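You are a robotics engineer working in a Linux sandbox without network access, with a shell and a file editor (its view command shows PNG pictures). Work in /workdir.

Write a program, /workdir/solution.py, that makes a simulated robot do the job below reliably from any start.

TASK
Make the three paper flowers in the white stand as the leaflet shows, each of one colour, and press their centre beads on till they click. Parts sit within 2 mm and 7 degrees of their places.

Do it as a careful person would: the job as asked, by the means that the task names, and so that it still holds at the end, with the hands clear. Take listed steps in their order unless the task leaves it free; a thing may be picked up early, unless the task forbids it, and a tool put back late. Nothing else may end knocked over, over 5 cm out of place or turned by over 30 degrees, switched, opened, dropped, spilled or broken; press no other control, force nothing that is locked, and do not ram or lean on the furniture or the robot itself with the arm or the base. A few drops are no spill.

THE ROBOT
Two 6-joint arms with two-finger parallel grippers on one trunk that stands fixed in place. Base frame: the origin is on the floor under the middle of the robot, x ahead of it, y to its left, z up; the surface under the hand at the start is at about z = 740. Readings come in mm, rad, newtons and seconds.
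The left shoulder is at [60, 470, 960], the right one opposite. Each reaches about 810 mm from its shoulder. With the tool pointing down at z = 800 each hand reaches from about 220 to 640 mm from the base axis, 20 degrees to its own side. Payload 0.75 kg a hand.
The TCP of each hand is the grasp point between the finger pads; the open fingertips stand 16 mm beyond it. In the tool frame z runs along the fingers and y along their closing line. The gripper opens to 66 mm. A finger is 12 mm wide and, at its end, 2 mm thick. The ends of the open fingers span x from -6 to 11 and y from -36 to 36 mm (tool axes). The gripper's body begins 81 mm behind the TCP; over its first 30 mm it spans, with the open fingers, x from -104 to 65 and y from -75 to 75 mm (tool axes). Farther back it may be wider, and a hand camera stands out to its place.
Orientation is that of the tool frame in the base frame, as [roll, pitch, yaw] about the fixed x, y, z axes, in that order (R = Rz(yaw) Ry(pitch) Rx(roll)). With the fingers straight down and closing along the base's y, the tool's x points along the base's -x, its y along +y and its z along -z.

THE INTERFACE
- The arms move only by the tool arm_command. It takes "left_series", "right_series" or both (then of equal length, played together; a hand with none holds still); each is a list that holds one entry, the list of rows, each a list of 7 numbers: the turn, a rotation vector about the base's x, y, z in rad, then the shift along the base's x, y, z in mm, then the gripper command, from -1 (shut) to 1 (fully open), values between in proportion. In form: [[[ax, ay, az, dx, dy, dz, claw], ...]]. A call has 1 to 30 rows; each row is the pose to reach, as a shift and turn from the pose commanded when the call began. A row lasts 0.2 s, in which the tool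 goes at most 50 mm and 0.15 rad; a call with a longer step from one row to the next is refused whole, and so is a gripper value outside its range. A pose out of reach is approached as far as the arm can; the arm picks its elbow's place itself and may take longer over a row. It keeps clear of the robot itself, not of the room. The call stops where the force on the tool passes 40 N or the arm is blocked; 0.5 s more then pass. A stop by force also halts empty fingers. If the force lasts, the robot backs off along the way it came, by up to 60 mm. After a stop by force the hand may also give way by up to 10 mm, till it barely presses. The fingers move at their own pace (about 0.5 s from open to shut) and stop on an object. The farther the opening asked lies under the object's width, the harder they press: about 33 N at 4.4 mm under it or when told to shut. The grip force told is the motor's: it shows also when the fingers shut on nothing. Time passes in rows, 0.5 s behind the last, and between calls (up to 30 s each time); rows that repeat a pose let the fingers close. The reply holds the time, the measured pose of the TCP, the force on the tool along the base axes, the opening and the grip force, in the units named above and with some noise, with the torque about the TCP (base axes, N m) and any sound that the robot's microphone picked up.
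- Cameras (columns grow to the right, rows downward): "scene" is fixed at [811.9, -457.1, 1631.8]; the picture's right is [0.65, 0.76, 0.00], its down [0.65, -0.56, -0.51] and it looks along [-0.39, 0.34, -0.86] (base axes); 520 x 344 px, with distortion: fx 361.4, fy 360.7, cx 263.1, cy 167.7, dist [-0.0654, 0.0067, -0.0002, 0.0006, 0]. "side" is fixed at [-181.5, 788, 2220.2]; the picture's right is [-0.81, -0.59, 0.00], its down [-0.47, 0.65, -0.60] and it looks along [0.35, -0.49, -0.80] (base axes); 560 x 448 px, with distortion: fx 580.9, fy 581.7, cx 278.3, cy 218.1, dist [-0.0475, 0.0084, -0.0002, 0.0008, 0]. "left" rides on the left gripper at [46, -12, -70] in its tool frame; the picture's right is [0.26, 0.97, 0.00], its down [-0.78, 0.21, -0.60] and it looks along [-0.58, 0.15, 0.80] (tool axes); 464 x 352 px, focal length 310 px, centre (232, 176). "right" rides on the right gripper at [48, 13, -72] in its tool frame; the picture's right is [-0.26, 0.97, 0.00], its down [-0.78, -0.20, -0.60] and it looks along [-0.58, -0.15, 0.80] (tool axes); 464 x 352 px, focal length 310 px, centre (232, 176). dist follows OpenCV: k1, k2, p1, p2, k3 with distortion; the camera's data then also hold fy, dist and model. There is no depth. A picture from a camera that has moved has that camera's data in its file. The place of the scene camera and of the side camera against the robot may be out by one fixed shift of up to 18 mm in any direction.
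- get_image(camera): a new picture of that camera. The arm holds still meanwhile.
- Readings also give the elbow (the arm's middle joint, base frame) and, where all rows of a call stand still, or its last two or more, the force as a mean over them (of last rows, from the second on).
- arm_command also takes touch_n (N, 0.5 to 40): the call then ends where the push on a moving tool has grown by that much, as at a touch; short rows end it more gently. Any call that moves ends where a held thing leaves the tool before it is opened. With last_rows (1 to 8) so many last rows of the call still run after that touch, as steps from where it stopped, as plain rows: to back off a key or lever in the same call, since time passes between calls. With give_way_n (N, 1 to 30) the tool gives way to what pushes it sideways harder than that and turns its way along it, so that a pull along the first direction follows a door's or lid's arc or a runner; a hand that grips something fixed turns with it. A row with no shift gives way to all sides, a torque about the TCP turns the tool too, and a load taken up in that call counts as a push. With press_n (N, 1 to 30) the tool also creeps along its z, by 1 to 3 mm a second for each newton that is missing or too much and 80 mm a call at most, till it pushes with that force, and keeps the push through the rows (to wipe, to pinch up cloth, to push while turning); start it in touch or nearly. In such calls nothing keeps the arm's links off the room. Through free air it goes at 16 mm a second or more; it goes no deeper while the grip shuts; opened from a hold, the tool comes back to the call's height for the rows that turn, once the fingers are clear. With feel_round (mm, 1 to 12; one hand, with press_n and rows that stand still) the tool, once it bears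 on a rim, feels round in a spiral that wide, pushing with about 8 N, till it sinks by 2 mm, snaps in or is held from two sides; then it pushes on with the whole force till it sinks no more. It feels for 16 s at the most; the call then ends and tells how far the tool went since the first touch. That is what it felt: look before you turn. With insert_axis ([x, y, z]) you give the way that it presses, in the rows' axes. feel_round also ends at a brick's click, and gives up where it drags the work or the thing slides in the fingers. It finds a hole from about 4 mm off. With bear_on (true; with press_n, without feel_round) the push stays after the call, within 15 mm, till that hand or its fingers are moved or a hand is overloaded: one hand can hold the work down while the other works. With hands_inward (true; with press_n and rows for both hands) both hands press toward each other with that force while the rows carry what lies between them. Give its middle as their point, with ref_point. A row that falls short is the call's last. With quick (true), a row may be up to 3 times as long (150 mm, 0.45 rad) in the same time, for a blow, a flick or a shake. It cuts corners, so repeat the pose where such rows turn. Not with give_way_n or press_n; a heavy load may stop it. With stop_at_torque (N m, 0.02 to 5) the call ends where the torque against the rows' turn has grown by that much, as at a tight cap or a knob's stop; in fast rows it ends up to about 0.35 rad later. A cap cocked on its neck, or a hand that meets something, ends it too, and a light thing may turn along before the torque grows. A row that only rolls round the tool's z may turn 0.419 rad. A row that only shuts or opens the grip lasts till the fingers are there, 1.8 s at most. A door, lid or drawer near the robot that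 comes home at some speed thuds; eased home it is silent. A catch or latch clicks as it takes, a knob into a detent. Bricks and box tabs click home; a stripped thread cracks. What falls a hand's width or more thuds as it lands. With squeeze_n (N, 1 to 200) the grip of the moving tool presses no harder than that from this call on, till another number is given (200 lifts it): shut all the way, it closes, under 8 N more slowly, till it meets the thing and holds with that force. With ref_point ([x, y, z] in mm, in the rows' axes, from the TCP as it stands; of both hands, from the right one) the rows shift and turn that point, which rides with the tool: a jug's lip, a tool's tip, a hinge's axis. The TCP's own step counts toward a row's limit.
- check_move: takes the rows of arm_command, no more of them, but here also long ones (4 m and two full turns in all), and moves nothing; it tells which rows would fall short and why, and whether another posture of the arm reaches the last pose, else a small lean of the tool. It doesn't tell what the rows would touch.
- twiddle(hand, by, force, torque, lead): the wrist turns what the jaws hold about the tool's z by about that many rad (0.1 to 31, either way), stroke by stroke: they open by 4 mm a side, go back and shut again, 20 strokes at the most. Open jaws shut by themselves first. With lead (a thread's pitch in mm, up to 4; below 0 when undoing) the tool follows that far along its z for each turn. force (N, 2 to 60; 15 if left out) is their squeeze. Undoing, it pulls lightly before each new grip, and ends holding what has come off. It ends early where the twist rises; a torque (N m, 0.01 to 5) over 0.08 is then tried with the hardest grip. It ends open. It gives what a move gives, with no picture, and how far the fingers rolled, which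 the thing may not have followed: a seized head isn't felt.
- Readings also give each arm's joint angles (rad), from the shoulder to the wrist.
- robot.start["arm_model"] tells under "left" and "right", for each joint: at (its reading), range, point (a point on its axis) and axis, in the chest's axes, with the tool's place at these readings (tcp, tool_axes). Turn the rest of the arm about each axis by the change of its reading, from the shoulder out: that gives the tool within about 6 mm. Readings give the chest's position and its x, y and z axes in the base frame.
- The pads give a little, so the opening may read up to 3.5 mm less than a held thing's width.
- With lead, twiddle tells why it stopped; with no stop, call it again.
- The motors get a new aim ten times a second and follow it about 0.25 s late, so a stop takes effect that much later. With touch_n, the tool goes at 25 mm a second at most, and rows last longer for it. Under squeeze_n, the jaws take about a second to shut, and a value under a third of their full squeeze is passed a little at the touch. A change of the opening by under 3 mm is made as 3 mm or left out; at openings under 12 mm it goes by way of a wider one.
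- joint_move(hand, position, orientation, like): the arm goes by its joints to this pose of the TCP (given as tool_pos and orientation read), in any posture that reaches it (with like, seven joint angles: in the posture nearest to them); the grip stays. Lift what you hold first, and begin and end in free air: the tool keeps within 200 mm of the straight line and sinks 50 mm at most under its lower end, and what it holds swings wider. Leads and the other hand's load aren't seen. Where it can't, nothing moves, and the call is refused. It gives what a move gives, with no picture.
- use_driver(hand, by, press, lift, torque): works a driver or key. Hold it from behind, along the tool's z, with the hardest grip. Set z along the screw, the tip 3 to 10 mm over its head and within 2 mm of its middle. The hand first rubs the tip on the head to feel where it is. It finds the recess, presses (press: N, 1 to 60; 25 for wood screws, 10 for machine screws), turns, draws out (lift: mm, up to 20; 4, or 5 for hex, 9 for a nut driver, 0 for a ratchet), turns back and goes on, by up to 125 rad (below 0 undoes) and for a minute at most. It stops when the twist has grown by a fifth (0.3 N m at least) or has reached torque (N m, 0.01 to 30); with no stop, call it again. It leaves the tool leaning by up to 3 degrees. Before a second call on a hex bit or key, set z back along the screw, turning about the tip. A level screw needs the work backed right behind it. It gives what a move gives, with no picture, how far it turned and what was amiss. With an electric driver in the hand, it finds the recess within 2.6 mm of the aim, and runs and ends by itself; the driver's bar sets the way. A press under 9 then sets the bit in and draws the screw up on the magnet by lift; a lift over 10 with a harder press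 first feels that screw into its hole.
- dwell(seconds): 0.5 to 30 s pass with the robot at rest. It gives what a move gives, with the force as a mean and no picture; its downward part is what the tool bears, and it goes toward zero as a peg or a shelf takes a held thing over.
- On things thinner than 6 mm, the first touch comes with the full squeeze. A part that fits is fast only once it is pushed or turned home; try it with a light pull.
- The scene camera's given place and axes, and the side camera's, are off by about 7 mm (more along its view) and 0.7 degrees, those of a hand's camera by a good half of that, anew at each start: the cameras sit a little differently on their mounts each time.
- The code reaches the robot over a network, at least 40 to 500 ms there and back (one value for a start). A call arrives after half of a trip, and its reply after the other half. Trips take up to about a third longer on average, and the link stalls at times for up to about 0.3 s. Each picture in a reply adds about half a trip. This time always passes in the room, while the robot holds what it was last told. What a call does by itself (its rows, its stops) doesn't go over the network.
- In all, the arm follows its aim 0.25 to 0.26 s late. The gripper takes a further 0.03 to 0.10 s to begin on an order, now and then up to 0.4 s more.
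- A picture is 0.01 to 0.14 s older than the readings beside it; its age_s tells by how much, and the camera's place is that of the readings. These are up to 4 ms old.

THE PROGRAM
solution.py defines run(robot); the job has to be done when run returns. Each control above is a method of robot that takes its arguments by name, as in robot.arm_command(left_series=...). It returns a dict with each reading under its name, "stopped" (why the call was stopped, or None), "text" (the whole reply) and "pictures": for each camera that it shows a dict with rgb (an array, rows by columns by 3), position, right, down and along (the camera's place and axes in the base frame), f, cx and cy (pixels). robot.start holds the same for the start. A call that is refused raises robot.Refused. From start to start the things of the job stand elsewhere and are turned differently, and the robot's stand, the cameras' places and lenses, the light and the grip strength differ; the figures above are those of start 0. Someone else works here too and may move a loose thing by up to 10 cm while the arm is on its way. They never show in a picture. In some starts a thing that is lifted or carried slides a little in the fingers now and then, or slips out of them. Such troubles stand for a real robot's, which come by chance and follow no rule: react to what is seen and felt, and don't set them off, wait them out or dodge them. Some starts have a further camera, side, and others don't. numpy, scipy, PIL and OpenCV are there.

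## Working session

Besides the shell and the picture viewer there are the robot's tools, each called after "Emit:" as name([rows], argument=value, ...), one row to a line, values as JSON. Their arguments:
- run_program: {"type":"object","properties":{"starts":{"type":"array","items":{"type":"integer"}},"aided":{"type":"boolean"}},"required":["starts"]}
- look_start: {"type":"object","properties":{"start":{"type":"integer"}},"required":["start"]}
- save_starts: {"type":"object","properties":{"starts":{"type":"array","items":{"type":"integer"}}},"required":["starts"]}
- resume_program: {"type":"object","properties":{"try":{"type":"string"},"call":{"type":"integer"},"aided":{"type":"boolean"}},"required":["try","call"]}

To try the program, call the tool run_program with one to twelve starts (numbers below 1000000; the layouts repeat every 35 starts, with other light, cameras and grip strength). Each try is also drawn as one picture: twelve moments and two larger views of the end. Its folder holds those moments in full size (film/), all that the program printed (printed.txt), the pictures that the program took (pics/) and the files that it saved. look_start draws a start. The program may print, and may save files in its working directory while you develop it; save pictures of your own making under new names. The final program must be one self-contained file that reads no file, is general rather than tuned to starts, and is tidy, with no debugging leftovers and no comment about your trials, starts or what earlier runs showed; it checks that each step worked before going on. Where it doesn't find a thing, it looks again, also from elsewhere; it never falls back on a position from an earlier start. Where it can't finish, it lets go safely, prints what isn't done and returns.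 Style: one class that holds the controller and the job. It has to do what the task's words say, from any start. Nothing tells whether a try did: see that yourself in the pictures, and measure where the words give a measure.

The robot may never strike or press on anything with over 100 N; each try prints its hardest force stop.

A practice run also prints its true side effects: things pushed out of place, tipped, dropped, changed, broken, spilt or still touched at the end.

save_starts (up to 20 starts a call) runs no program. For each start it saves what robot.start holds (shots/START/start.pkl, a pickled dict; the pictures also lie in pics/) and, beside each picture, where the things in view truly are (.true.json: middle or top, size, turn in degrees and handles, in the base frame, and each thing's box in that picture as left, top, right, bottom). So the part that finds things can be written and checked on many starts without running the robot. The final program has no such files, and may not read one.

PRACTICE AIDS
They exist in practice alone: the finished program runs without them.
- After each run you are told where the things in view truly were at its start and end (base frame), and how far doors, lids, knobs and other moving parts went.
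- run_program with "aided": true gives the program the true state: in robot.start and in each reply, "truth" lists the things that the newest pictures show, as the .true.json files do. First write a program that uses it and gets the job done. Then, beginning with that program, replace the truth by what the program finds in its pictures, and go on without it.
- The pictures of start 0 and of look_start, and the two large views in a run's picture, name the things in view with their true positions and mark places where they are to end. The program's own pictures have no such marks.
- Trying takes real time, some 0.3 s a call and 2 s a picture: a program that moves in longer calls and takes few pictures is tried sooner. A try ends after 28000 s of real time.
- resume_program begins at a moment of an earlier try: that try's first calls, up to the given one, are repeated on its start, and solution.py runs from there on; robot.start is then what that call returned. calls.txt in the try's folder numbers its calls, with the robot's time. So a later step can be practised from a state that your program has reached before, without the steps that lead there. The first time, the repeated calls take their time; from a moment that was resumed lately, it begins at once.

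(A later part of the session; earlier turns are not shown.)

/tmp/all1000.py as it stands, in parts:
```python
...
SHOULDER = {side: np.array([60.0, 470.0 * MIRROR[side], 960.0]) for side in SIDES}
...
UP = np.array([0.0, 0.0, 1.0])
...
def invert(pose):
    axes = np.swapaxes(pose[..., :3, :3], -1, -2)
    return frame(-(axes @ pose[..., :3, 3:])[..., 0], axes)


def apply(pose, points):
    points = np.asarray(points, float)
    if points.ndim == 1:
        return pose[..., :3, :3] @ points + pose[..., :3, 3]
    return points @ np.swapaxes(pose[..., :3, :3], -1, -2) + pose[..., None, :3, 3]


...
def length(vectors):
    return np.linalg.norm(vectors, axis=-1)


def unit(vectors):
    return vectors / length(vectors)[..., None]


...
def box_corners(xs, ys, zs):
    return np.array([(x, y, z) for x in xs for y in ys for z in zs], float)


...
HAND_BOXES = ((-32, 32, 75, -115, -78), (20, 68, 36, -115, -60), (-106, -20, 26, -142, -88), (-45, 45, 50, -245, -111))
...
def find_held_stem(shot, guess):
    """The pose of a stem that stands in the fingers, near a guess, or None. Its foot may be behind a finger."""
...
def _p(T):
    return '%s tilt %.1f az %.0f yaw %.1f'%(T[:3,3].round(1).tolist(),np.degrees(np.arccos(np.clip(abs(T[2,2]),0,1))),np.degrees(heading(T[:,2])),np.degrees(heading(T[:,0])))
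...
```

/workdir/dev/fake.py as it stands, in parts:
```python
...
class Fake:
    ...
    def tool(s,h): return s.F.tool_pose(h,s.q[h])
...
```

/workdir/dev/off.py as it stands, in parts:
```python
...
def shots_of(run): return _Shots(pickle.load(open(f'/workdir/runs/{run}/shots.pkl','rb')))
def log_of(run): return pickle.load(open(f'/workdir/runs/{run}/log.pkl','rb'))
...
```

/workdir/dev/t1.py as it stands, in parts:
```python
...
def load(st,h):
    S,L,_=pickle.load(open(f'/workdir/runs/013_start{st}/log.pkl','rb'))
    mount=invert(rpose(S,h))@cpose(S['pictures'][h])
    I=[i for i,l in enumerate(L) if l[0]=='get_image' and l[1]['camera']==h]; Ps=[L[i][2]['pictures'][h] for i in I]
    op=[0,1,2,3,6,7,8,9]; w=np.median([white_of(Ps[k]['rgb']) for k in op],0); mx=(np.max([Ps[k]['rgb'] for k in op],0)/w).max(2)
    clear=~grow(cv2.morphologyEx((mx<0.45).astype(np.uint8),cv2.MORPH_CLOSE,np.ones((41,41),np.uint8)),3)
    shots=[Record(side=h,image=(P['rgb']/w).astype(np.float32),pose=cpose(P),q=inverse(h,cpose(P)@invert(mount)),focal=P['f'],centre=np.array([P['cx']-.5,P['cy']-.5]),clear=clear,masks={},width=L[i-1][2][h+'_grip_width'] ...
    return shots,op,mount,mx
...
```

View /workdir/view/a.png

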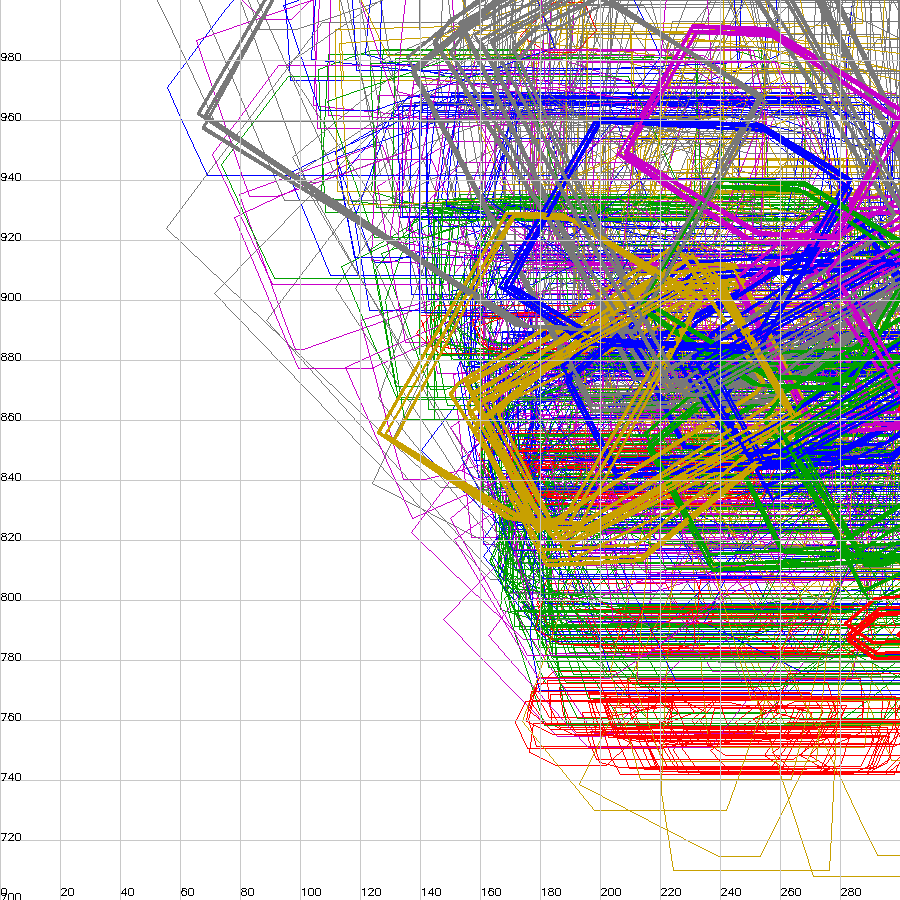

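```bash
cd /workdir && cat > dev/y6.py <<'EOF'
exec(open('/workdir/dev/off.py').read())
B,OK,n0=pickle.load(open('/tmp/body.pkl','rb'))
th=np.linspace(0,np.pi/2,10); N=np.c_[np.cos(th),0*th,np.sin(th)]
def pts(w):
    boxes=((-2,9,w/2+2,6,16),(-19,29,w/2+37,-80,-32),*HAND_BOXES)
    return np.array([box_corners((x0,x1),(-h,h),(z0,z1)) for x0,x1,h,z0,z1 in boxes])
def gaps(T,w,c):
    P=apply(T,pts(w).reshape(-1,3)).reshape(-1,8,3)-[c[0],0,c[1]]
    return (P@N.T).min(1).max(1)
def basegap(side,T,w):
    P=apply(T,pts(w).reshape(-1,3)); return length(P[:,:2]-SHOULDER[side][:2]).min()
sel=[b for b in B if abs(b[1][1,3])<300]
def res(x): return np.array([(gaps(T,w,x[:2])-x[2:]).min() for s,T,w in sel]+list((x[2:]-10)/30))
r=least_squares(res,[160,820,10,10,10,10,10,10],loss='soft_l1',f_scale=2); x=r.x; print(x); e=res(x)[:len(sel)]; print(np.percentile(e,[0,5,25,50,75,95,100]))
for i,(s,T,w) in enumerate(B):
    g=gaps(T,w,x[:2])-x[2:]
    if abs(g.min())>5 or i>=n0: print(i,s[0],_p(T),g.round(0),round(basegap(s,T,w)))
o=np.array([(gaps(T,66,x[:2])-x[2:]).min() for s,T in OK]); print(np.sort(o)[:20])
EOF
python3 dev/y6.py | cut -c1-170
```

```text
[173.05 833.57   5.01  -6.13   0.52 -13.02  -0.08 -19.76]
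[-21.69  -8.39  -1.89   0.01   2.03   5.22   6.73]
4 r [175.0, -376.0, 900.0] tilt 4.3 az 136 yaw 135.6 [ 45. 103. 141. 141. 151. 194.] 73
9 r [217.0, -124.3, 800.0] tilt 22.8 az -142 yaw -141.9 [  6.   7.  43.  50.  80. 102.] 328
12 r [182.0, -412.3, 900.0] tilt 7.5 az 68 yaw 68.3 [ 45. 102. 139. 142. 140. 190.] 47
16 r [254.0, -45.6, 760.0] tilt 0.9 az 89 yaw 89.4 [41. 17.  6. 58. 55. 67.] 358
19 r [195.0, -432.2, 900.0] tilt 8.7 az -124 yaw -124.4 [ 45. 101. 138. 142. 148. 189.] 73
21 r [253.0, -120.5, 760.0] tilt 13.6 az -42 yaw 138.4 [46.  4. -6.  3. 64. 44.] 323
24 r [240.0, -410.9, 760.0] tilt 31.2 az -111 yaw 69.4 [26.  8.  5. 63. 52. 65.] 142
32 r [286.0, -301.3, 760.0] tilt 44.3 az -48 yaw 132.5 [ 81.  16. -13.  12.  53.   5.] 206
34 r [270.0, -252.9, 760.0] tilt 27.3 az -47 yaw 133.2 [63.  9. -9.  6. 64. 24.] 228
35 r [271.0, -89.5, 800.0] tilt 49.8 az -27 yaw 153.3 [ 76.   1.  -8. -22.  54.  24.] 360
40 r [235.0, -357.0, 770.0] tilt 9.0 az -131 yaw 48.8 [28.  6. 14. 67. 33. 72.] 114
43 r [223.0, -419.5, 850.0] tilt 5.6 az 81 yaw 81.2 [ 10.  53.  90.  93.  94. 142.] 85
51 r [267.0, -3.1, 770.0] tilt 27.0 az 57 yaw -123.0 [57.  7. -7. 17. 65. 35.] 354
58 r [185.0, -394.4, 900.0] tilt 1.3 az 156 yaw 156.0 [ 45. 104. 143. 140. 155. 196.] 70
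60 r [282.0, 99.5, 760.0] tilt 44.8 az 13 yaw -167.1 [ 94.  24. -10. -12.  41.  -7.] 476
64 r [261.0, -443.7, 760.0] tilt 18.7 az -46 yaw 133.9 [53.  7. -8.  7. 65. 37.] 103
68 r [291.0, -34.0, 760.0] tilt 47.3 az -34 yaw 145.7 [ 92.  20. -13.   3.  46.  -6.] 425
71 r [208.0, -297.1, 760.0] tilt 58.8 az -141 yaw -140.8 [-6.  6. 26. 42. 85. 83.] 206
74 r [185.0, -393.3, 900.0] tilt 2.3 az -28 yaw 151.9 [ 45. 103. 143. 137. 155. 195.] 64
76 r [270.0, -134.2, 770.0] tilt 21.9 az 17 yaw -163.0 [76. 28. 15.  5. 79. 43.] 267
78 r [290.0, -279.0, 770.0] tilt 56.6 az -58 yaw -58.0 [84. 23. -7. 57.  1.  3.] 232
85 r [209.0, -420.6, 850.0] tilt 1.1 az 43 yaw 43.0 [  6.  54.  93.  94. 103. 146.] 52
87 r [230.0, -441.4, 850.0] tilt 3.3 az 16 yaw 16.3 [ 41.  56.  92. 113.  98. 144.] 57
95 l [224.0, 276.9, 800.0] tilt 23.9 az -0 yaw 179.9 [40.  8. 24.  7. 64. 69.] 145
100 l [182.0, 415.9, 1000.0] tilt 45.5 az 8 yaw -172.3 [144. 174. 198. 173. 242. 232.] 10
101 l [173.0, 375.0, 900.0] tilt 38.1 az 54 yaw -126.0 [ 43.  80. 107.  85. 148. 146.] 79
102 l [219.0, 427.5, 850.0] tilt 5.5 az -95 yaw -94.9 [  5.  53.  90.  91.  98. 142.] 88
103 l [271.0, 315.9, 770.0] tilt 34.1 az 33 yaw -146.9 [ 70.   8. -11. -10.  59.  23.] 169
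106 l [276.0, 189.9, 760.0] tilt 32.6 az -19 yaw 160.7 [82. 22. -3. -8. 61. 15.] 191
108 l [171.0, 386.6, 900.0] tilt 19.1 az 7 yaw -172.9 [ 43.  93. 129. 114. 156. 176.] 39
109 l [275.0, 102.2, 800.0] tilt 33.9 az 9 yaw -170.6 [87. 34. 24.  5. 83. 53.] 329
112 r [323.7, 43.7, 787.4] tilt 26.4 az 4 yaw -6.3 [144. 100.  74. 143.   5.  85.] 474
113 r [323.8, 43.6, 787.1] tilt 26.4 az 4 yaw -6.5 [144. 100.  74. 142.   5.  84.] 474
114 r [323.5, 39.9, 786.9] tilt 26.3 az 4 yaw -6.2 [144. 100.  74. 142.   5.  84.] 470
115 r [326.5, 40.3, 785.0] tilt 27.2 az 6 yaw -6.5 [147. 102.  74. 143.   5.  84.] 467
116 l [314.0, 111.5, 795.8] tilt 27.8 az 21 yaw 19.5 [125.  77.  56. 129.   0.  75.] 351
117 l [314.4, 112.7, 795.9] tilt 27.8 az 22 yaw 19.9 [125.  77.  56. 129.   1.  75.] 351
118 l [315.1, 112.2, 795.5] tilt 27.8 az 22 yaw 19.5 [126.  78.  56. 130.   1.  76.] 351
119 r [306.9, 122.2, 796.0] tilt 32.8 az 34 yaw 38.9 [109.  52.  32. 109.  -3.  58.] 474
120 r [306.9, 122.2, 795.6] tilt 32.8 az 34 yaw 38.8 [109.  52.  31. 109.  -3.  58.] 474
121 r [307.2, 122.9, 797.7] tilt 32.9 az 35 yaw 38.9 [109.  53.  32. 110.  -2.  59.] 475
122 r [305.8, 122.3, 801.2] tilt 32.9 az 34 yaw 38.7 [108.  53.  33. 111.  -2.  61.] 474
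123 r [317.2, 66.1, 807.4] tilt 32.6 az 3 yaw -5.7 [139.  92.  68. 137.  -2.  79.] 489
124 r [317.2, 66.2, 807.3] tilt 32.6 az 3 yaw -5.6 [139.  92.  68. 137.  -2.  79.] 489
125 r [317.2, 66.2, 807.2] tilt 32.6 az 4 yaw -5.4 [139.  92.  68. 137.  -2.  79.] 488
126 r [323.0, 65.3, 804.3] tilt 32.8 az 4 yaw -5.9 [145.  96.  71. 140.   1.  81.] 490
127 r [302.4, -52.5, 870.1] tilt 58.3 az -22 yaw -19.6 [130.  82.  57. 127.  -7.  77.] 402
128 r [300.4, -52.2, 870.7] tilt 58.1 az -21 yaw -20.6 [128.  81.  56. 126.  -7.  77.] 402
129 r [305.2, -53.0, 875.1] tilt 60.5 az -21 yaw -19.4 [134.  84.  59. 130.  -5.  77.] 402
130 r [304.9, -53.9, 874.2] tilt 60.3 az -21 yaw -19.1 [133.  84.  59. 130.  -5.  77.] 401
131 l [323.3, -17.3, 793.7] tilt 29.0 az 3 yaw 2.0 [145. 101.  77. 143.   5.  86.] 452
132 l [324.2, -13.6, 792.8] tilt 28.9 az 3 yaw 3.4 [145. 100.  76. 143.   5.  85.] 450
133 l [322.1, -16.3, 795.0] tilt 29.1 az 3 yaw 4.8 [143.  97.  73. 141.   4.  83.] 451
134 l [320.1, -15.0, 796.8] tilt 29.2 az 4 yaw 4.3 [141.  95.  73. 140.   3.  83.] 450
[-22.38 -13.6  -11.48  -9.11  -8.9   -8.58  -5.78  -5.7   -4.72  -4.59  -4.56  -4.41  -4.21  -3.55  -2.99  -2.65  -2.51  -2.04  -1.7   -1.37]
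```

```bash
cd /workdir && for s in 3 10 7 5 6 26; do echo "=== $s"; sed -n '/stem pink/,/collar pink/p' runs/026_start$s/trace.txt | grep -E "^(==|Trouble|  lowered (-4.5|-14)|shut|put down|planted|plan|.*out of reach|load stem|sight)" | awk '/^load stem/{l=$0; next} /^Trouble/{print l; print; next} {print}' | head -44 | cut -c1-130; done
```

```text
=== 3
== call 78 t 153 stem pink
plan stem right cost 0.6 take 0.2 grasp 0 direct
shut stem right 7.0 miss [ 0.8  0.4 -0.2] [416.5, -381.7, 832.3] tilt 55.0 az -90 yaw -90.0
== call 86 t 170 stem pink
sight [-0.8  0.4  0. ]
  lowered -4.5 [2.3 0.7 5.3]
load stem (array([-2.6, -0.1,  0.3]), array([-0.1,  1.9, -0. ])) 7.0
Trouble: the stem missed its hole.
== call 101 t 203 stem pink
sight [-0.9  0.8  0. ]
  lowered -4.5 [3.  2.3 7.1]
load stem (array([ 0.3, -1.2,  1.3]), array([-0.9, -0. , -0. ])) 7.0
Trouble: the stem missed its hole.
== call 113 t 219 stem pink
sight [-0.9  0.5  0. ]
  lowered -4.5 [2.5 1.2 7.4]
load stem (array([ 1.3, -0.1,  1.1]), array([-0.1, -0.7, -0. ])) 7.0
Trouble: the stem missed its hole.
== call 124 t 234 stem pink
put down [416.3, 25.6, 748.0] tilt 0.0 az 0 yaw 164.4 [418.2, 21.3, 831.6] tilt 61.7 az 121 yaw 115.6 6.1
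sight [-0.8  0.6  0. ]
  lowered -4.5 [3.4 2.2 8.2]
load stem (array([-2.2, -1.8,  0.5]), array([-1.3,  1.6, -0. ])) 7.0
Trouble: the stem missed its hole.
== call 138 t 264 stem pink
put down [416.3, 25.6, 748.0] tilt 0.0 az 0 yaw 164.4 [418.1, 21.3, 831.1] tilt 63.1 az 121 yaw 113.8 6.2
sight [-0.6  0.1  0. ]
  lowered -4.5 [2.7 1.2 7.7]
load stem (array([-0.1, -0.6,  1. ]), array([-0.4,  0.1, -0. ])) 7.0
Trouble: the stem missed its hole.
== call 149 t 281 stem pink
put down [416.3, 25.6, 748.0] tilt 0.0 az 0 yaw 164.4 [418.2, 21.2, 830.7] tilt 63.7 az 121 yaw 113.2 6.2
sight [-0.8  0.3  0. ]
  lowered -4.5 [2.8 0.9 8.5]
load stem (array([-2. , -0.5,  0.1]), array([-0.5,  1.6,  0. ])) 7.0
Trouble: the stem missed its hole.
== call 159 t 295 stem pink
put down [416.3, 25.6, 748.0] tilt 0.0 az 0 yaw 164.4 [418.2, 21.2, 830.7] tilt 64.8 az 120 yaw 116.4 6.2
sight [-0.9  0.7  0. ]
  lowered -4.5 [3.4 1.  8.7]
load stem (array([ 5.2,  1.7, -0.9]), array([ 0.5, -1.8,  0. ])) 7.0
Trouble: the stem missed its hole.
== call 172 t 320 stem pink
put down [416.3, 25.6, 748.0] tilt 0.0 az 0 yaw 164.4 [420.0, 19.6, 831.9] tilt 62.0 az 119 yaw 119.8 6.1
=== 10
== call 82 t 170 stem pink
plan stem right cost 1.6 take 0.2 grasp 0 direct
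shut stem right 6.8 miss [0.7 0.2 0.6] [390.8, -281.7, 832.3] tilt 55.0 az -75 yaw -75.0
== call 91 t 191 stem pink
sight [ 1.8 -0.3  0. ]
  lowered -4.5 [1.5 3.7 8.5]
load stem (array([ 0.1,  0. , -0.3]), array([-0.1,  0. , -0. ])) 6.8
Trouble: the stem missed its hole.
== call 107 t 224 stem pink
sight [ 1.4 -0.1  0. ]
  lowered -4.5 [0.8 0.4 5.5]
load stem (array([-0.3, -0.4,  0.1]), array([-0.2,  0.2, -0. ])) 6.8
Trouble: the stem missed its hole.
== call 120 t 244 stem pink
sight [ 1.4 -0.6  0. ]
  lowered -4.5 [3.4 2.9 8.5]
load stem (array([-2.1, -1.3, -0.1]), array([-1. ,  1.5,  0. ])) 6.8
Trouble: the stem missed its hole.
== call 134 t 263 stem pink
put down [453.9, -3.6, 748.0] tilt 0.0 az 0 yaw 65.1 [445.4, -2.1, 832.3] tilt 58.9 az -10 yaw -10.3 6.1
sight [ 1.7 -1.   0. ]
  lowered -4.5 [0.8 1.2 5.8]
load stem (array([-1.3, -0.9,  0.3]), array([-0.6,  0.9, -0. ])) 6.8
Trouble: the stem missed its hole.
== call 148 t 291 stem pink
put down [453.9, -3.6, 748.0] tilt 0.0 az 0 yaw 65.1 [445.8, -2.1, 832.0] tilt 59.0 az -9 yaw -11.9 6.1
sight [ 1.5 -1.4  0. ]
  lowered -4.5 [0.8 1.1 5.9]
load stem (array([0.4, 0.2, 0. ]), array([ 0.2, -0.2,  0. ])) 6.8
Trouble: the stem missed its hole.
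== call 162 t 320 stem pink
put down [453.9, -3.6, 748.0] tilt 0.0 az 0 yaw 65.1 [445.6, -2.1, 832.2] tilt 58.8 az -10 yaw -10.4 6.1
sight [ 1.3 -1.3  0. ]
  lowered -4.5 [1.5 1.2 8.8]
load stem (array([ 0.1, -0.7, -0.1]), array([-0.5,  0.1, -0. ])) 6.8
Trouble: the stem missed its hole.
== call 175 t 346 stem pink
put down [453.9, -3.6, 748.0] tilt 0.0 az 0 yaw 65.1 [445.4, -2.1, 832.3] tilt 58.9 az -9 yaw -11.3 6.1
sight [ 1.4 -0.8  0. ]
  lowered -4.5 [1.7 1.3 6. ]
load stem (array([-0.8, -0.6, -0.1]), array([-0.5,  0.6, -0. ])) 6.8
Trouble: the stem missed its hole.
== call 191 t 380 stem pink
put down [453.9, -3.6, 748.0] tilt 0.0 az 0 yaw 65.1 [445.5, -2.2, 832.0] tilt 59.4 az -10 yaw -10.8 6.1
=== 7
== call 79 t 176 stem pink
plan stem right cost 0.6 take 0.2 grasp 0 direct
shut stem right 7.2 miss [-0.4 -0.2 -0.2] [450.1, -382.1, 832.3] tilt 55.0 az -75 yaw -75.0
== call 88 t 197 stem pink
sight [ 0.  -0.7  0. ]
  lowered -4.5 [ 0.  -0.2  0.8]
  lowered -14.0 [-0.5 -0.6  1.9]
== call 102 t 221 stem pink
planted [0.4 0.3 0. ]
== call 103 t 221 stem purple
plan stem right cost 0.5 take 0.3 grasp 0 direct
shut stem right 6.8 miss [ 0.2  0.4 -0.1] [520.2, -382.2, 832.3] tilt 55.0 az -75 yaw -75.0
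== call 112 t 242 stem purple
sight [-0.2 -0.6  0. ]
  lowered -4.5 [2.  1.2 6.7]
load stem (array([-1.8, -1.7,  0.4]), array([-1. ,  1.3, -0. ])) 6.8
Trouble: the stem missed its hole.
== call 122 t 258 stem purple
sight [-0.5  0.   0. ]
  lowered -4.5 [4.3 0.8 5.2]
load stem (array([-5.9, -0.8,  0.7]), array([-0.6,  4. , -0. ])) 6.8
Trouble: the stem missed its hole.
== call 135 t 278 stem purple
sight [-0.7  0.   0. ]
load stem (array([-2.3, -0.8,  0.2]), array([-0.5,  1.6, -0. ])) 6.8
Trouble: the stem missed its hole.
== call 147 t 302 stem purple
put down [355.0, -50.4, 748.0] tilt 0.0 az 0 yaw 22.2 [351.8, -48.7, 831.1] tilt 62.2 az -21 yaw -26.8 5.9
sight [-0.2 -0.2  0. ]
  lowered -4.5 [3.  0.4 6.8]
load stem (array([-5.1, -0.8,  0.1]), array([-0.6,  3.5, -0. ])) 6.8
Trouble: the stem missed its hole.
== call 161 t 333 stem purple
put down [355.0, -50.4, 748.0] tilt 0.0 az 0 yaw 22.2 [351.7, -48.8, 831.0] tilt 64.6 az -21 yaw -29.2 5.9
sight [-0.6  0.2  0. ]
  lowered -4.5 [2.  2.1 6.6]
load stem (array([-1.5, -2.3,  0.3]), array([-1.7,  1.5, -0. ])) 6.8
Trouble: the stem missed its hole.
== call 172 t 352 stem purple
put down [355.0, -50.4, 748.0] tilt 0.0 az 0 yaw 22.2 [351.3, -48.8, 830.7] tilt 65.3 az -20 yaw -32.6 6.0
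sight [-0.4 -0.1  0. ]
load stem (array([-0.4, -1.5, -0.1]), array([-1. ,  0.5, -0. ])) 6.8
Trouble: the stem missed its hole.
== call 184 t 378 stem purple
=== 5
== call 78 t 174 stem pink
plan stem right cost 0.5 take 0.2 grasp 0 direct
shut stem right 7.3 miss [-0.6  0.1  0.2] [394.7, -382.6, 832.3] tilt 55.0 az -90 yaw -90.0
== call 85 t 189 stem pink
sight [-0.2 -0.8  0. ]
  lowered -4.5 [1.8 0.1 5.9]
load stem (array([-1.8, -1.6,  0.1]), array([-1.2,  1.3, -0. ])) 6.5
Trouble: the stem missed its hole.
== call 100 t 223 stem pink
sight [-0.2 -1.   0. ]
  lowered -4.5 [0.2 0.  0.1]
  lowered -14.0 [ 0.5 -0.2  0.4]
== call 116 t 254 stem pink
planted [-0.8 -0.1  0. ]
== call 117 t 254 stem purple
plan stem right cost 0.7 take 0.2 grasp 0 direct
shut stem right 6.8 miss [-0.5 -0.6  0.2] [463.8, -383.3, 832.3] tilt 55.0 az -75 yaw -75.0
== call 124 t 268 stem purple
sight [ 0.6 -1.3  0. ]
  lowered -4.5 [-0.7 -0.1 -1. ]
  lowered -14.0 [-1.3 -0.3 -0.5]
== call 143 t 312 stem purple
planted [-1.   0.4  0. ]
== call 144 t 312 stem yellow
plan stem right cost 0.6 take 0.3 grasp 0 direct
shut stem right 6.5 miss [-0.3 -0.5 -0.2] [533.6, -383.4, 832.3] tilt 55.0 az -75 yaw -75.0
== call 152 t 331 stem yellow
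sight [-0.2 -0.6  0. ]
  lowered -4.5 [1.7 2.2 5.6]
load stem (array([ 0.1, -2.9, -0.2]), array([-2.1, -0.1, -0. ])) 6.5
Trouble: the stem missed its hole.
== call 165 t 360 stem yellow
sight [-0.6 -0.6  0. ]
  lowered -4.5 [-0.5  0.  -0.3]
  lowered -14.0 [-0.6 -0.5 -1.2]
== call 178 t 379 stem yellow
planted [-1.3 -0.6  0. ]
== call 179 t 379 collar pink
=== 6
== call 68 t 139 stem pink
plan stem right cost 0.6 take 0.2 grasp 0 direct
shut stem right 6.8 miss [-0.5 -0.6 -0.1] [389.8, -331.6, 832.3] tilt 55.0 az -75 yaw -75.0
== call 76 t 156 stem pink
sight [ 0.9 -0.5  0. ]
  lowered -4.5 [ 0.5 -0.7  0.4]
  lowered -14.0 [ 0.8 -1.  -1.3]
== call 95 t 194 stem pink
planted [ 0.8 -1.   0. ]
== call 96 t 194 stem purple
plan stem right cost 0.5 take 0.2 grasp 0 direct
shut stem right 7.0 miss [-0.3  0.1 -0.2] [460.2, -332.6, 832.3] tilt 55.0 az -75 yaw -75.0
== call 103 t 207 stem purple
sight [1.2 0.4 0. ]
  lowered -4.5 [2.5 0.6 3.5]
load stem (array([-3.9, -1. ,  0.2]), array([-0.7,  2.7, -0. ])) 7.0
Trouble: the stem missed its hole.
== call 115 t 228 stem purple
sight [ 1.1 -0.1  0. ]
  lowered -4.5 [1.6 0.3 4.6]
load stem (array([ 0.6,  0.3, -0.1]), array([ 0.3, -0. ,  0. ])) 7.0
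Trouble: the stem missed its hole.
== call 129 t 255 stem purple
sight [ 1.  -0.3  0. ]
  lowered -4.5 [3.3 0.3 4.1]
load stem (array([-3.1, -0. ,  3.8]), array([0.2, 2. , 0. ])) 7.2
Trouble: the stem missed its hole.
== call 143 t 281 stem purple
put down [432.5, -49.7, 748.0] tilt 0.0 az 0 yaw 91.5 [428.6, -47.0, 828.8] tilt 61.5 az -27 yaw -32.1 5.9
sight [ 1.5 -0.2  0. ]
  lowered -4.5 [-0.9 -0.2 -0.8]
  lowered -14.0 [ 0.   0.1 -1.7]
== call 162 t 321 stem purple
planted [ 0.3 -0.8  0. ]
== call 163 t 321 stem yellow
plan stem right cost 0.6 take 0.2 grasp 0 direct
shut stem right 7.0 miss [0.5 0.9 0.3] [529.7, -332.4, 832.3] tilt 55.0 az -75 yaw -75.0
== call 171 t 335 stem yellow
sight [1.8 0.6 0. ]
  lowered -4.5 [-0.7  0.2 -0.9]
  lowered -14.0 [-0.3 -0.2 -0.7]
== call 185 t 359 stem yellow
planted [ 0.4 -0.7  0. ]
== call 186 t 359 collar pink
=== 26
== call 70 t 145 stem pink
plan stem right cost 1.0 take 0.2 grasp 0 direct
shut stem right 6.7 miss [ 0.3  0.4 -0. ] [439.5, -287.2, 832.3] tilt 55.0 az -75 yaw -75.0
== call 78 t 161 stem pink
sight [-2.1  0.2  0. ]
  lowered -4.5 [0.5 0.7 4.4]
load stem (array([-0.2, -1.7,  0.2]), array([-1.1,  0.2, -0. ])) 6.7
Trouble: the stem missed its hole.
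== call 92 t 188 stem pink
sight [-2.3  0.   0. ]
  lowered -4.5 [ 0.3 -0.2 -0.3]
  lowered -14.0 [0.4 0.3 0.3]
== call 106 t 207 stem pink
planted [-2.6 -0.1  0. ]
== call 107 t 207 stem purple
plan stem right cost 0.6 take 0.2 grasp 0 direct
shut stem right 6.4 miss [-0.1 -0.4 -0.4] [509.1, -288.0, 832.3] tilt 55.0 az -60 yaw -60.0
== call 114 t 220 stem purple
sight [-2.5  0.9  0. ]
  lowered -4.5 [1.7 2.  4.7]
load stem (array([-1.2, -1.3,  0.2]), array([-1.1,  0.9,  0. ])) 6.7
Trouble: the stem missed its hole.
== call 126 t 243 stem purple
sight [-2.8  0.7  0. ]
  lowered -4.5 [ 0.  -1.  -2.2]
  lowered -14.0 [ 0.  -1.  -1.6]
== call 141 t 266 stem purple
planted [-3.4  0.6  0. ]
== call 142 t 266 stem yellow
plan stem right cost 0.8 take 0.3 grasp 0 direct
shut stem right 6.7 miss [0.6 0.4 0.5] [578.5, -288.2, 832.3] tilt 55.0 az -60 yaw -60.0
== call 149 t 279 stem yellow
sight [-1.8  0.3  0. ]
  lowered -4.5 [0.4 1.8 5.5]
load stem (array([-0.3, -1.5, -0.2]), array([-1.2,  0.1,  0. ])) 7.0
Trouble: the stem missed its hole.
== call 164 t 312 stem yellow
sight [-2.6 -0.1  0. ]
  lowered -4.5 [0.1 0.1 0.4]
  lowered -14.0 [0.8 0.5 1.4]
== call 180 t 338 stem yellow
planted [-2.5  0.3  0. ]
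== call 181 t 338 collar pink
```

```bash
cd /workdir && sed -n '/stem pink/,$p' runs/026_start3/trace.txt | head -34 | cut -c1-140; cat dev/z7.py dev/z5.py
```

```text
== call 78 t 153 stem pink
plan stem right cost 0.6 take 0.2 grasp 0 direct
travel right 930 3.0 401
   pic 27 call 80 right pick
pin score 0.65
shut stem right 7.0 miss [ 0.8  0.4 -0.2] [416.5, -381.7, 832.3] tilt 55.0 az -90 yaw -90.0
   pic 28 call 86 right pick
stem found 6.3 0.0 28.5 14.5 6.4
load stem (array([-0.3,  3.6,  0.7]), array([ 1.7, -0.2, -0. ])) 7.0
== call 86 t 170 stem pink
travel right 930 2.0 531
   pic 29 call 88 right peek
stem found 5.2 0.0 26.5 10.0 8.9
load stem (array([-0.6, -0.4, -0.3]), array([-0.3,  0.3,  0. ])) 7.0
card hole score 1.19
hole score 0.82
sight [-0.8  0.4  0. ]
  lowered 9 [0.  0.5 1.3]
  lowered 5 [0.2 0.  0.4]
  lowered 1 [0.3 0.1 0.4]
  lowered -4.5 [2.3 0.7 5.3]
   pic 30 call 99 right went_in
stem found 5.8 0.0 24.0 10.0 4.6
load stem (array([-2.6, -0.1,  0.3]), array([-0.1,  1.9, -0. ])) 7.0
Trouble: the stem missed its hole.
== call 101 t 203 stem pink
   pic 31 call 103 right peek
stem found 4.2 0.0 20.1 12.6 4.6
load stem (array([-2.7, -1.2, -0.8]), array([-0.8,  1.7,  0. ])) 7.0
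card hole score 1.27
hole score 1.05
sight [-0.9  0.8  0. ]
  lowered 9 [0.2 0.4 1.1]
  lowered 5 [ 0.  -0.1 -0.2]
exec(open('/workdir/dev/off.py').read())
out=[];lab=[]
for a in sys.argv[1].split():
    st,i=a.rsplit(':',1); s=shots_of(st if '_' in st else '025_start'+st)[int(i)]
    im=bgr(s)
    if len(sys.argv)>4 and s.held: outline(im,s,SHAPES[s.held[0]],s.tool@s.held[2])
    out.append(im); lab.append(a[-9:])
mont(out,"view/a.png",int(sys.argv[2]),float(sys.argv[3]),lab)
exec(open('/workdir/dev/off.py').read())
import io,contextlib
out=[];lab=[];K=3
for st in sys.argv[1].split():
  S=shots_of(st if '_' in st else '025_start'+st); prev=None; n=0
  for i in range(len(S)):
    if not S.S[i].held or S.S[i].held[0]!='stem': prev=None; n=0; continue
    n+=1
    if n>int(sys.argv[2]): continue
    s=S[i]; g=s.tool@(s.held[2] if prev is None else prev); t=time.time(); f=io.StringIO()
    with contextlib.redirect_stdout(f): P=find_held_stem(s,g); t=time.time()-t; h=Record(**vars(s)); h.clear=np.zeros_like(s.clear); Q=find_held_stem(h,g)
    im=cv2.resize(bgr(s,0.55),None,fx=K,fy=K,interpolation=cv2.INTER_CUBIC); T=invert(s.tool)
    print(st[-2:],i,s.by,f.getvalue().split('\n')[0][11:],end=' ')
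    if P is not None:
        prev=T@P; print('| foot',apply(prev,[0,0,0]).round(1),'top',apply(prev,[0,0,100]).round(1),'prior',(T@g-prev)[:3,3].round(1),'blind',None if Q is None else (T@Q-prev)[:3,3].round(1),round(t,1),end='')
        for p in project(s,apply(P,np.r_[ring(3.45,0.4,count=16),ring(7,100,count=32),ring(2.5,125.3,count=16)])): cv2.circle(im,tuple(np.int32((p+.5)*K)),2,(0,0,255),-1)
    print()
    out.append(im[:250*K,130*K:290*K]); lab.append('%s:%d'%(st[-2:],i))
n=int(sys.argv[3]) if len(sys.argv)>3 else 0
mont(out[n:n+21],"view/a.png",7,0.62,lab[n:n+21])
```

```bash
cd /workdir && python3 dev/z7.py "026_start3:28 026_start3:29 026_start3:30 026_start10:29 026_start10:30 026_start10:31" 3 1.3
```

```text
(no output)
```

View /workdir/view/a.png

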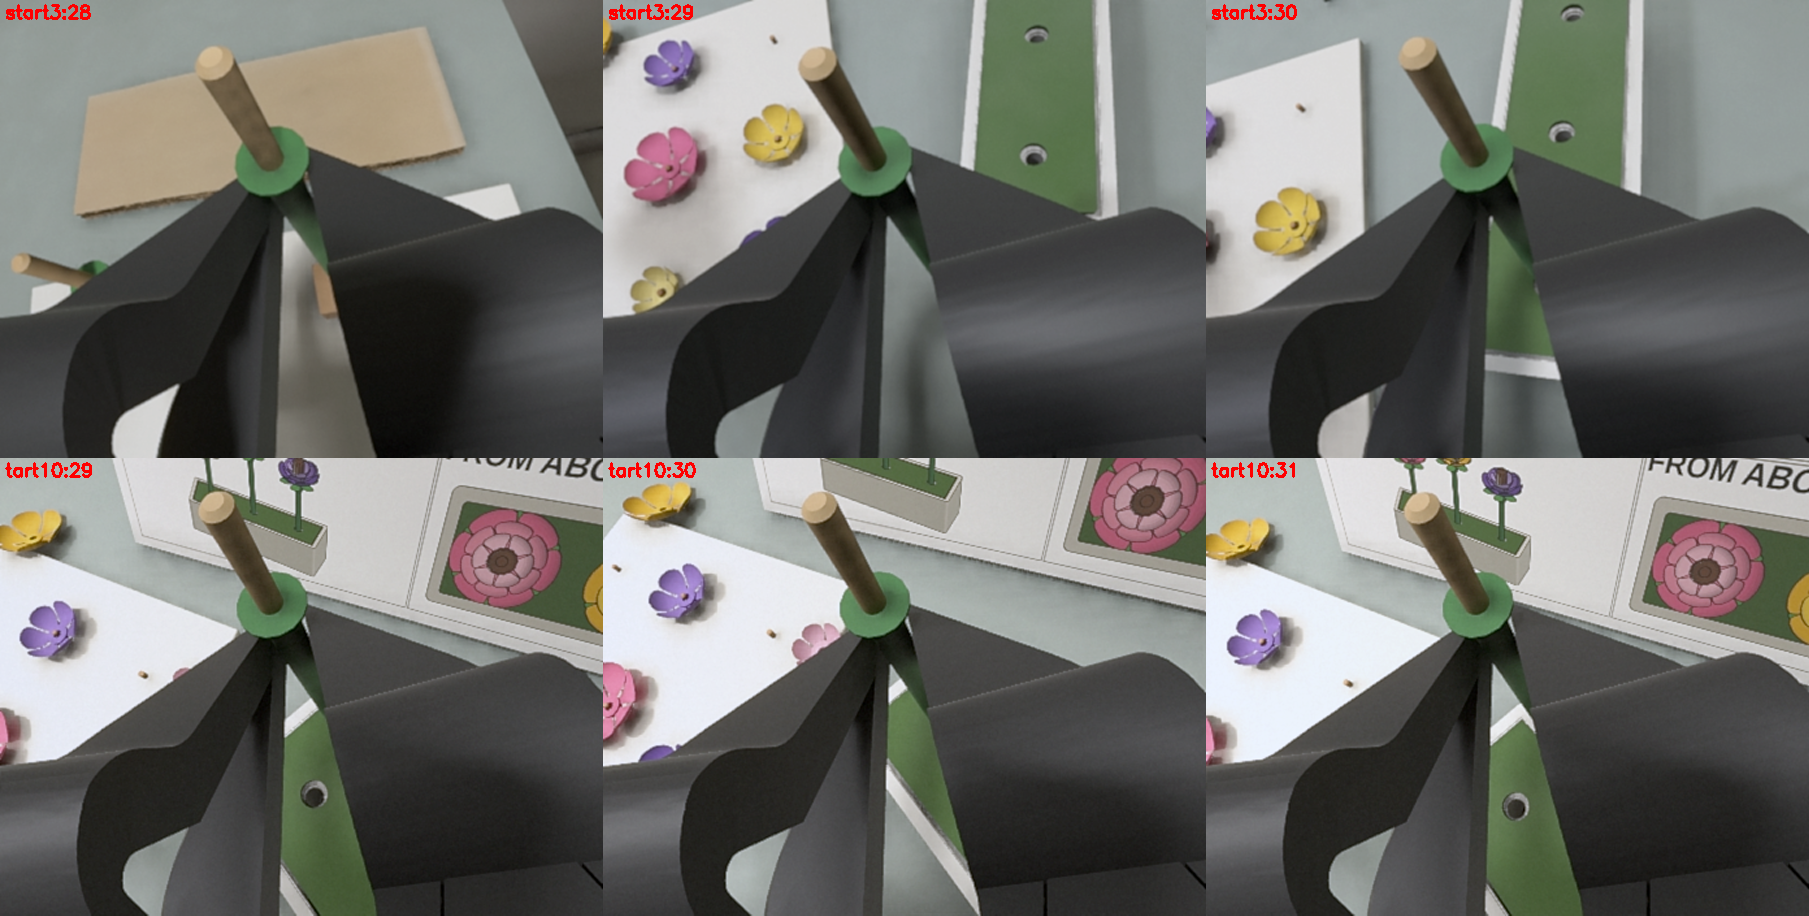

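```bash
cd /workdir && cat > dev/y7.py <<'EOF'
exec(open('/workdir/dev/off.py').read())
import io,contextlib,re
for st in (0,2,3,5,6,7,9,10,12,26):
    run='026_start%d'%st; S=shots_of(run); tr=open(f'runs/{run}/trace.txt').read(); _,log,notes=log_of(run)
    for i in range(len(S)):
        x=S.S[i]
        if not x.held or x.held[0]!='stem' or x.by not in('went_in','pick'): continue
        s=S[i]
        with contextlib.redirect_stdout(io.StringIO()) as f: P=find_held_stem(s,s.tool@s.held[2])
        if P is None: continue
        al=unit(s.tool[:3,2]*[1,1,0]); A=np.array([al,np.cross(UP,al),UP])
        if x.by=='pick': print(st,i,'pick tilt(foot-top over 100)',(A@(-100*P[:3,2]))[:2].round(1),'tool y of foot',(invert(s.tool)@P)[1,3].round(1)); continue
        n=[n for n in notes if n['call']<s.call][-1]; goal=apply(n['goal'],n['point'])
        before=(s.tool@s.held[2])[:3,3]
        if goal[2]<772 or (s.side and P[2,3]<781.5): print('   ',st,i,'IN  z %.1f'%P[2,3],'foot-hole',(A@(P[:3,3]-goal))[:2].round(1),'before',(A@(before-goal))[:2].round(1),'lean',(A@(-100*P[:3,2]))[:2].round(1),f.getvalue().strip()[11:])
        elif i<45: print('   ',st,i,'out z %.1f'%P[2,3],'foot-goal',(A@(P[:3,3]-goal))[:2].round(1),'before',(A@(before-goal))[:2].round(1))
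EOF
python3 dev/y7.py
```

```text
0 27 pick tilt(foot-top over 100) [-0.4 -1.3] tool y of foot -0.4
    0 29 IN  z 778.6 foot-hole [ 0.4 -0.1] before [-0.3 -0.3] lean [ 0.6 -0.3] 9.9 5.6 24.8 8.4 8.6
    0 30 IN  z 770.6 foot-hole [-2.9 -1.1] before [0.6 0.4] lean [-3.  -1.2] 7.9 0.5 28.0 11.8 7.9
0 33 pick tilt(foot-top over 100) [-3.4 -2.5] tool y of foot -0.3
    0 35 IN  z 780.0 foot-hole [ 1.  -0.2] before [0.8 0.8] lean [ 0.1 -1. ] 11.6 4.7 26.7 14.0 1.2
    0 36 IN  z 770.1 foot-hole [3.4 1.2] before [0.3 0.3] lean [ 2.4 -0.2] 11.1 4.5 26.5 13.2 0.7
0 39 pick tilt(foot-top over 100) [-0.9 -2. ] tool y of foot -0.4
    0 41 IN  z 779.4 foot-hole [ 0.3 -0.8] before [-0.3 -0.9] lean [ 0.5 -1.3] 10.9 5.7 27.1 14.0 4.2
    0 42 IN  z 769.5 foot-hole [2.9 0.4] before [-0.4  0.1] lean [ 3.  -0.6] 11.9 5.1 27.5 13.8 0.1
2 27 pick tilt(foot-top over 100) [-0.4 -2. ] tool y of foot -0.4
    2 30 out z 783.8 foot-goal [ 0.5 -0.3] before [ 0.3 -0.7]
    2 33 out z 784.2 foot-goal [-0.9 -0. ] before [ 0.1 -0.1]
    2 36 out z 785.1 foot-goal [0.9 0.7] before [-0.1 -0.2]
    2 39 out z 783.2 foot-goal [-0.6  1.1] before [-0.7  0.2]
    2 42 out z 782.4 foot-goal [0.6 0.1] before [ 0.2 -0.9]
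    2 43 IN  z 770.8 foot-hole [ 1.7 -1.1] before [ 0.2 -1. ] lean [ 1.3 -0.6] 0.0 0.0 18.8 16.0 0.0
2 45 pick tilt(foot-top over 100) [-4.5  1.3] tool y of foot 1.3
3 28 pick tilt(foot-top over 100) [-1.6 -1.9] tool y of foot 0.3
    3 30 out z 785.1 foot-goal [-0.3  0.6] before [2.3 0.7]
    3 32 out z 787.9 foot-goal [3.3 1.1] before [3.  2.3]
    3 34 out z 788.0 foot-goal [3.8 1. ] before [2.5 1.1]
    3 36 out z 788.2 foot-goal [1.2 0.3] before [3.5 2.1]
    3 38 out z 788.1 foot-goal [2.7 0.6] before [2.7 1.2]
    3 40 out z 788.1 foot-goal [0.8 0.3] before [2.8 0.8]
    3 42 out z 787.2 foot-goal [8.5 2.7] before [3.4 1. ]
    3 44 out z 784.4 foot-goal [4.1 2.5] before [1.9 1.5]
3 54 pick tilt(foot-top over 100) [-0.7 -0.1] tool y of foot -0.9
    3 57 IN  z 771.7 foot-hole [ 0.6 -0.6] before [ 0.6 -0.1] lean [-3.3 -0.7] 2.3 0.0 27.8 11.4 8.3
3 63 pick tilt(foot-top over 100) [-2.4 -3.4] tool y of foot 4.6
    3 87 IN  z 779.7 foot-hole [1.  0.8] before [-0.2  0.1] lean [1.2 1.6] 10.5 0.0 25.3 10.7 0.6
    3 88 IN  z 769.7 foot-hole [-1.1 -0.4] before [-0.3 -0.3] lean [-0.2  0.8] 8.8 0.0 24.8 11.2 1.0
5 28 pick tilt(foot-top over 100) [-0.8 -0.7] tool y of foot -1.5
    5 30 out z 785.5 foot-goal [ 0.6 -1.4] before [1.6 0.7]
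    5 32 IN  z 780.0 foot-hole [-0.7 -0.1] before [0.2 0.1] lean [-1.2  1.3] 0.0 0.0 22.4 8.9 7.1
    5 33 IN  z 770.3 foot-hole [-0.6 -0.4] before [0.5 0. ] lean [-2.3  0.9] 0.0 0.0 20.9 7.9 7.2
5 36 pick tilt(foot-top over 100) [-0.9 -1.3] tool y of foot -0.0
    5 38 IN  z 778.6 foot-hole [-0.8  0.7] before [-0.2  0.7] lean [ 0.9 -1.4] 0.0 0.0 28.3 9.8 6.5
    5 39 IN  z 769.5 foot-hole [-0.4  1.1] before [-0.5  1.3] lean [-0.4 -0.1] 0.0 0.0 28.1 10.0 7.8
5 42 pick tilt(foot-top over 100) [-1.1  0.1] tool y of foot -2.2
    5 44 out z 784.9 foot-goal [-0.9 -1.7] before [ 2. -2.]
    5 46 IN  z 779.1 foot-hole [-0.7 -0.2] before [0.1 0.5] lean [-1.3 -0.3] 0.8 0.0 28.9 8.5 9.5
    5 47 IN  z 768.6 foot-hole [-0.2  0.2] before [-0.4  0.7] lean [-1.3 -0.4] 0.5 0.0 28.1 9.1 9.6
6 27 pick tilt(foot-top over 100) [-1.4 -0.9] tool y of foot -1.0
    6 29 IN  z 779.9 foot-hole [-2.6 -1.2] before [ 0.3 -0.8] lean [-3.5 -0.5] 0.0 0.0 27.2 14.3 6.8
    6 30 IN  z 768.6 foot-hole [ 0.3 -1. ] before [ 0.5 -1.2] lean [-3.8 -0.4] 0.0 0.0 26.8 13.5 8.5
6 33 pick tilt(foot-top over 100) [-0.8 -1.8] tool y of foot -0.4
    6 35 out z 783.2 foot-goal [-1.  -1.1] before [1.9 1.7]
    6 37 out z 784.0 foot-goal [1.6 1.5] before [1.3 0.9]
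    6 39 out z 787.4 foot-goal [0.1 0.3] before [2.8 1.7]
    6 41 IN  z 779.1 foot-hole [-3.3 -2.1] before [-0.7 -0.6] lean [-3.8 -0.1] 0.0 0.0 26.4 13.8 2.9
    6 42 IN  z 768.9 foot-hole [-1.2 -0.9] before [-0.   0.1] lean [-4.6 -2.8] 0.0 0.0 23.8 15.9 3.4
6 45 pick tilt(foot-top over 100) [-0.3  0.2] tool y of foot -2.2
    6 47 IN  z 778.5 foot-hole [-3.9 -2.5] before [-0.7  0.3] lean [-4.5 -3.1] 0.7 0.0 26.7 13.8 6.3
    6 48 IN  z 769.3 foot-hole [-0.5  0.6] before [-0.3 -0.2] lean [-4.8 -2.8] 0.9 0.0 26.5 14.2 5.1
7 28 pick tilt(foot-top over 100) [ 0.9 -1.4] tool y of foot -1.0
    7 30 IN  z 780.2 foot-hole [-0.7  0.2] before [ 0.  -0.1] lean [-1.7  0.3] 9.7 3.0 23.1 10.3 2.3
    7 31 IN  z 771.0 foot-hole [2.8 2. ] before [-0.4 -0.6] lean [1.3 3.3] 12.8 6.3 26.6 11.2 1.1
7 34 pick tilt(foot-top over 100) [-0.6 -2.2] tool y of foot -0.0
    7 36 out z 786.6 foot-goal [ 0.4 -0.4] before [1.4 1.9]
    7 38 out z 785.4 foot-goal [-1.5 -0.6] before [3.7 2.4]
    7 40 out z 789.5 foot-goal [-0.6  0.1] before [1.3 1.7]
    7 42 out z 786.4 foot-goal [-1.9 -1.1] before [2.6 1.5]
    7 44 out z 786.4 foot-goal [ 0.5 -0. ] before [1.1 2.6]
    7 48 IN  z 780.1 foot-hole [2.6 0.3] before [-0.   0.2] lean [ 2.8 -0.2] 9.3 0.0 26.5 14.1 1.3
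    7 49 IN  z 770.5 foot-hole [0.5 0.7] before [-0.6 -0.1] lean [3.6 0.7] 8.3 1.0 25.2 13.1 1.6
7 52 pick tilt(foot-top over 100) [-0.4  0. ] tool y of foot 0.3
    7 54 IN  z 778.2 foot-hole [-2.2  0.3] before [-0.8  0.8] lean [-1.7 -0.5] 11.7 1.1 27.3 9.2 9.2
    7 55 IN  z 768.6 foot-hole [-1.8  0.3] before [-1.   0.6] lean [-2.6 -0.9] 10.2 0.2 27.3 10.6 9.0
9 27 pick tilt(foot-top over 100) [0.4 0.5] tool y of foot -2.0
    9 29 IN  z 779.5 foot-hole [ 0.2 -0. ] before [-0.2  0.2] lean [-0.  -0.5] 7.0 4.3 20.8 2.0 9.4
    9 30 IN  z 770.7 foot-hole [1.4 0.9] before [-0.3 -0.3] lean [1.8 0.6] 9.1 5.9 18.1 2.0 9.2
9 33 pick tilt(foot-top over 100) [-0.   0.7] tool y of foot -2.0
    9 35 IN  z 778.3 foot-hole [-1.9 -0. ] before [-0.9  0.1] lean [-1.2 -0.4] 12.7 2.0 28.0 8.1 8.8
    9 36 IN  z 766.7 foot-hole [-0.2 -0.2] before [-1.4  1.5] lean [ 0.1 -1.7] 11.2 0.7 28.1 8.2 6.6
9 39 pick tilt(foot-top over 100) [-1.8 -0.3] tool y of foot 2.9
    9 41 IN  z 779.3 foot-hole [-2.5  0.1] before [-0.1  0.4] lean [-2.7  0.4] 12.0 0.4 25.6 7.5 9.2
    9 42 IN  z 770.5 foot-hole [-0.4  0.2] before [-0.3 -0. ] lean [-2.9  0.4] 11.2 0.0 26.0 10.4 9.3
10 28 pick tilt(foot-top over 100) [-0.3 -2.1] tool y of foot -0.0
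    10 30 out z 787.7 foot-goal [3.5 2.1] before [3.4 2.1]
    10 32 out z 785.1 foot-goal [ 0.4 -0.2] before [ 0.9 -0.1]
    10 34 out z 787.9 foot-goal [2.  0.5] before [4.5 0.3]
    10 36 out z 785.6 foot-goal [-0.5  0.2] before [0.6 1.3]
    10 38 out z 785.4 foot-goal [1.  1.5] before [0.6 1.2]
    10 40 out z 788.2 foot-goal [1.4 0.8] before [1.3 1.4]
    10 42 out z 785.4 foot-goal [0.8 0.8] before [1.4 1.5]
    10 44 out z 787.8 foot-goal [0.3 0.5] before [2.3 1.8]
    10 77 IN  z 772.4 foot-hole [0.4 0.1] before [ 0.  -0.1] lean [1.1 1.7] 10.9 0.0 23.9 14.0 1.2
10 79 pick tilt(foot-top over 100) [-1.6  2. ] tool y of foot -3.0
    10 81 IN  z 779.5 foot-hole [-3.4 -0.4] before [-1.   0.3] lean [-2.1  0.6] 4.3 0.0 27.4 14.9 7.9
    10 82 IN  z 770.1 foot-hole [-0.6  0.3] before [-0.8  0.2] lean [-3.  -0.9] 3.6 0.0 26.9 14.8 8.3
12 29 pick tilt(foot-top over 100) [-0.4  0.6] tool y of foot 0.1
    12 31 IN  z 778.4 foot-hole [-0.9 -0.6] before [-0.6 -0.2] lean [-0.6  0.1] 1.8 0.0 28.4 12.0 6.7
    12 32 IN  z 769.4 foot-hole [-0.4 -0.3] before [-0.2 -0.9] lean [-1.1 -0. ] 1.9 0.0 29.2 11.2 9.2
12 35 pick tilt(foot-top over 100) [-2.2 -4.9] tool y of foot 5.7
    12 37 IN  z 779.2 foot-hole [-3.8 -1.1] before [ 0.2 -0.1] lean [-4.5 -0.5] 1.0 0.0 25.4 9.6 5.0
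    12 38 IN  z 770.3 foot-hole [ 0.2 -0.6] before [-0.3 -0.5] lean [-4.1 -0.4] 1.0 0.0 24.9 9.4 8.7
12 41 pick tilt(foot-top over 100) [-3.5  0.5] tool y of foot 0.9
    12 43 IN  z 779.4 foot-hole [-1.9 -1.3] before [-0.1 -0.3] lean [-2.1 -0.3] 1.1 0.0 28.4 10.1 5.9
    12 44 IN  z 770.8 foot-hole [-0.5 -0.1] before [-0.6 -0.5] lean [-2.6 -0.4] 1.4 0.0 27.7 10.1 6.0
26 27 pick tilt(foot-top over 100) [-0.4 -0.8] tool y of foot -0.5
    26 29 out z 784.1 foot-goal [-0.4 -1. ] before [0.8 0.3]
    26 31 IN  z 779.2 foot-hole [-0.4 -0.6] before [ 0.2 -0.4] lean [-0.8 -0.5] 0.0 0.0 28.2 14.7 8.1
    26 32 IN  z 770.4 foot-hole [ 0.5 -0.2] before [0.5 0.1] lean [-1.6 -0.6] 0.0 0.0 28.8 14.3 9.2
26 35 pick tilt(foot-top over 100) [-0.6  0.2] tool y of foot -1.1
    26 37 out z 784.4 foot-goal [0.6 0.5] before [2.2 1.4]
    26 39 IN  z 776.3 foot-hole [-0.8 -1.1] before [-0.3 -1. ] lean [-1.  -0.6] 0.0 0.0 26.9 14.1 7.7
    26 40 IN  z 767.4 foot-hole [ 0.1 -0.8] before [-0.3 -1. ] lean [-0.7 -0.6] 0.0 0.0 27.6 14.9 7.2
26 43 pick tilt(foot-top over 100) [-0.7 -1.9] tool y of foot -0.3
    26 47 IN  z 780.0 foot-hole [ 0.1 -0.2] before [ 0.1 -0.1] lean [ 0.9 -1. ] 0.0 0.0 28.1 7.6 5.1
    26 48 IN  z 771.2 foot-hole [-0.3 -0.4] before [ 0.4 -0.9] lean [ 0.1 -1. ] 0.0 0.0 26.7 6.8 5.4
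```

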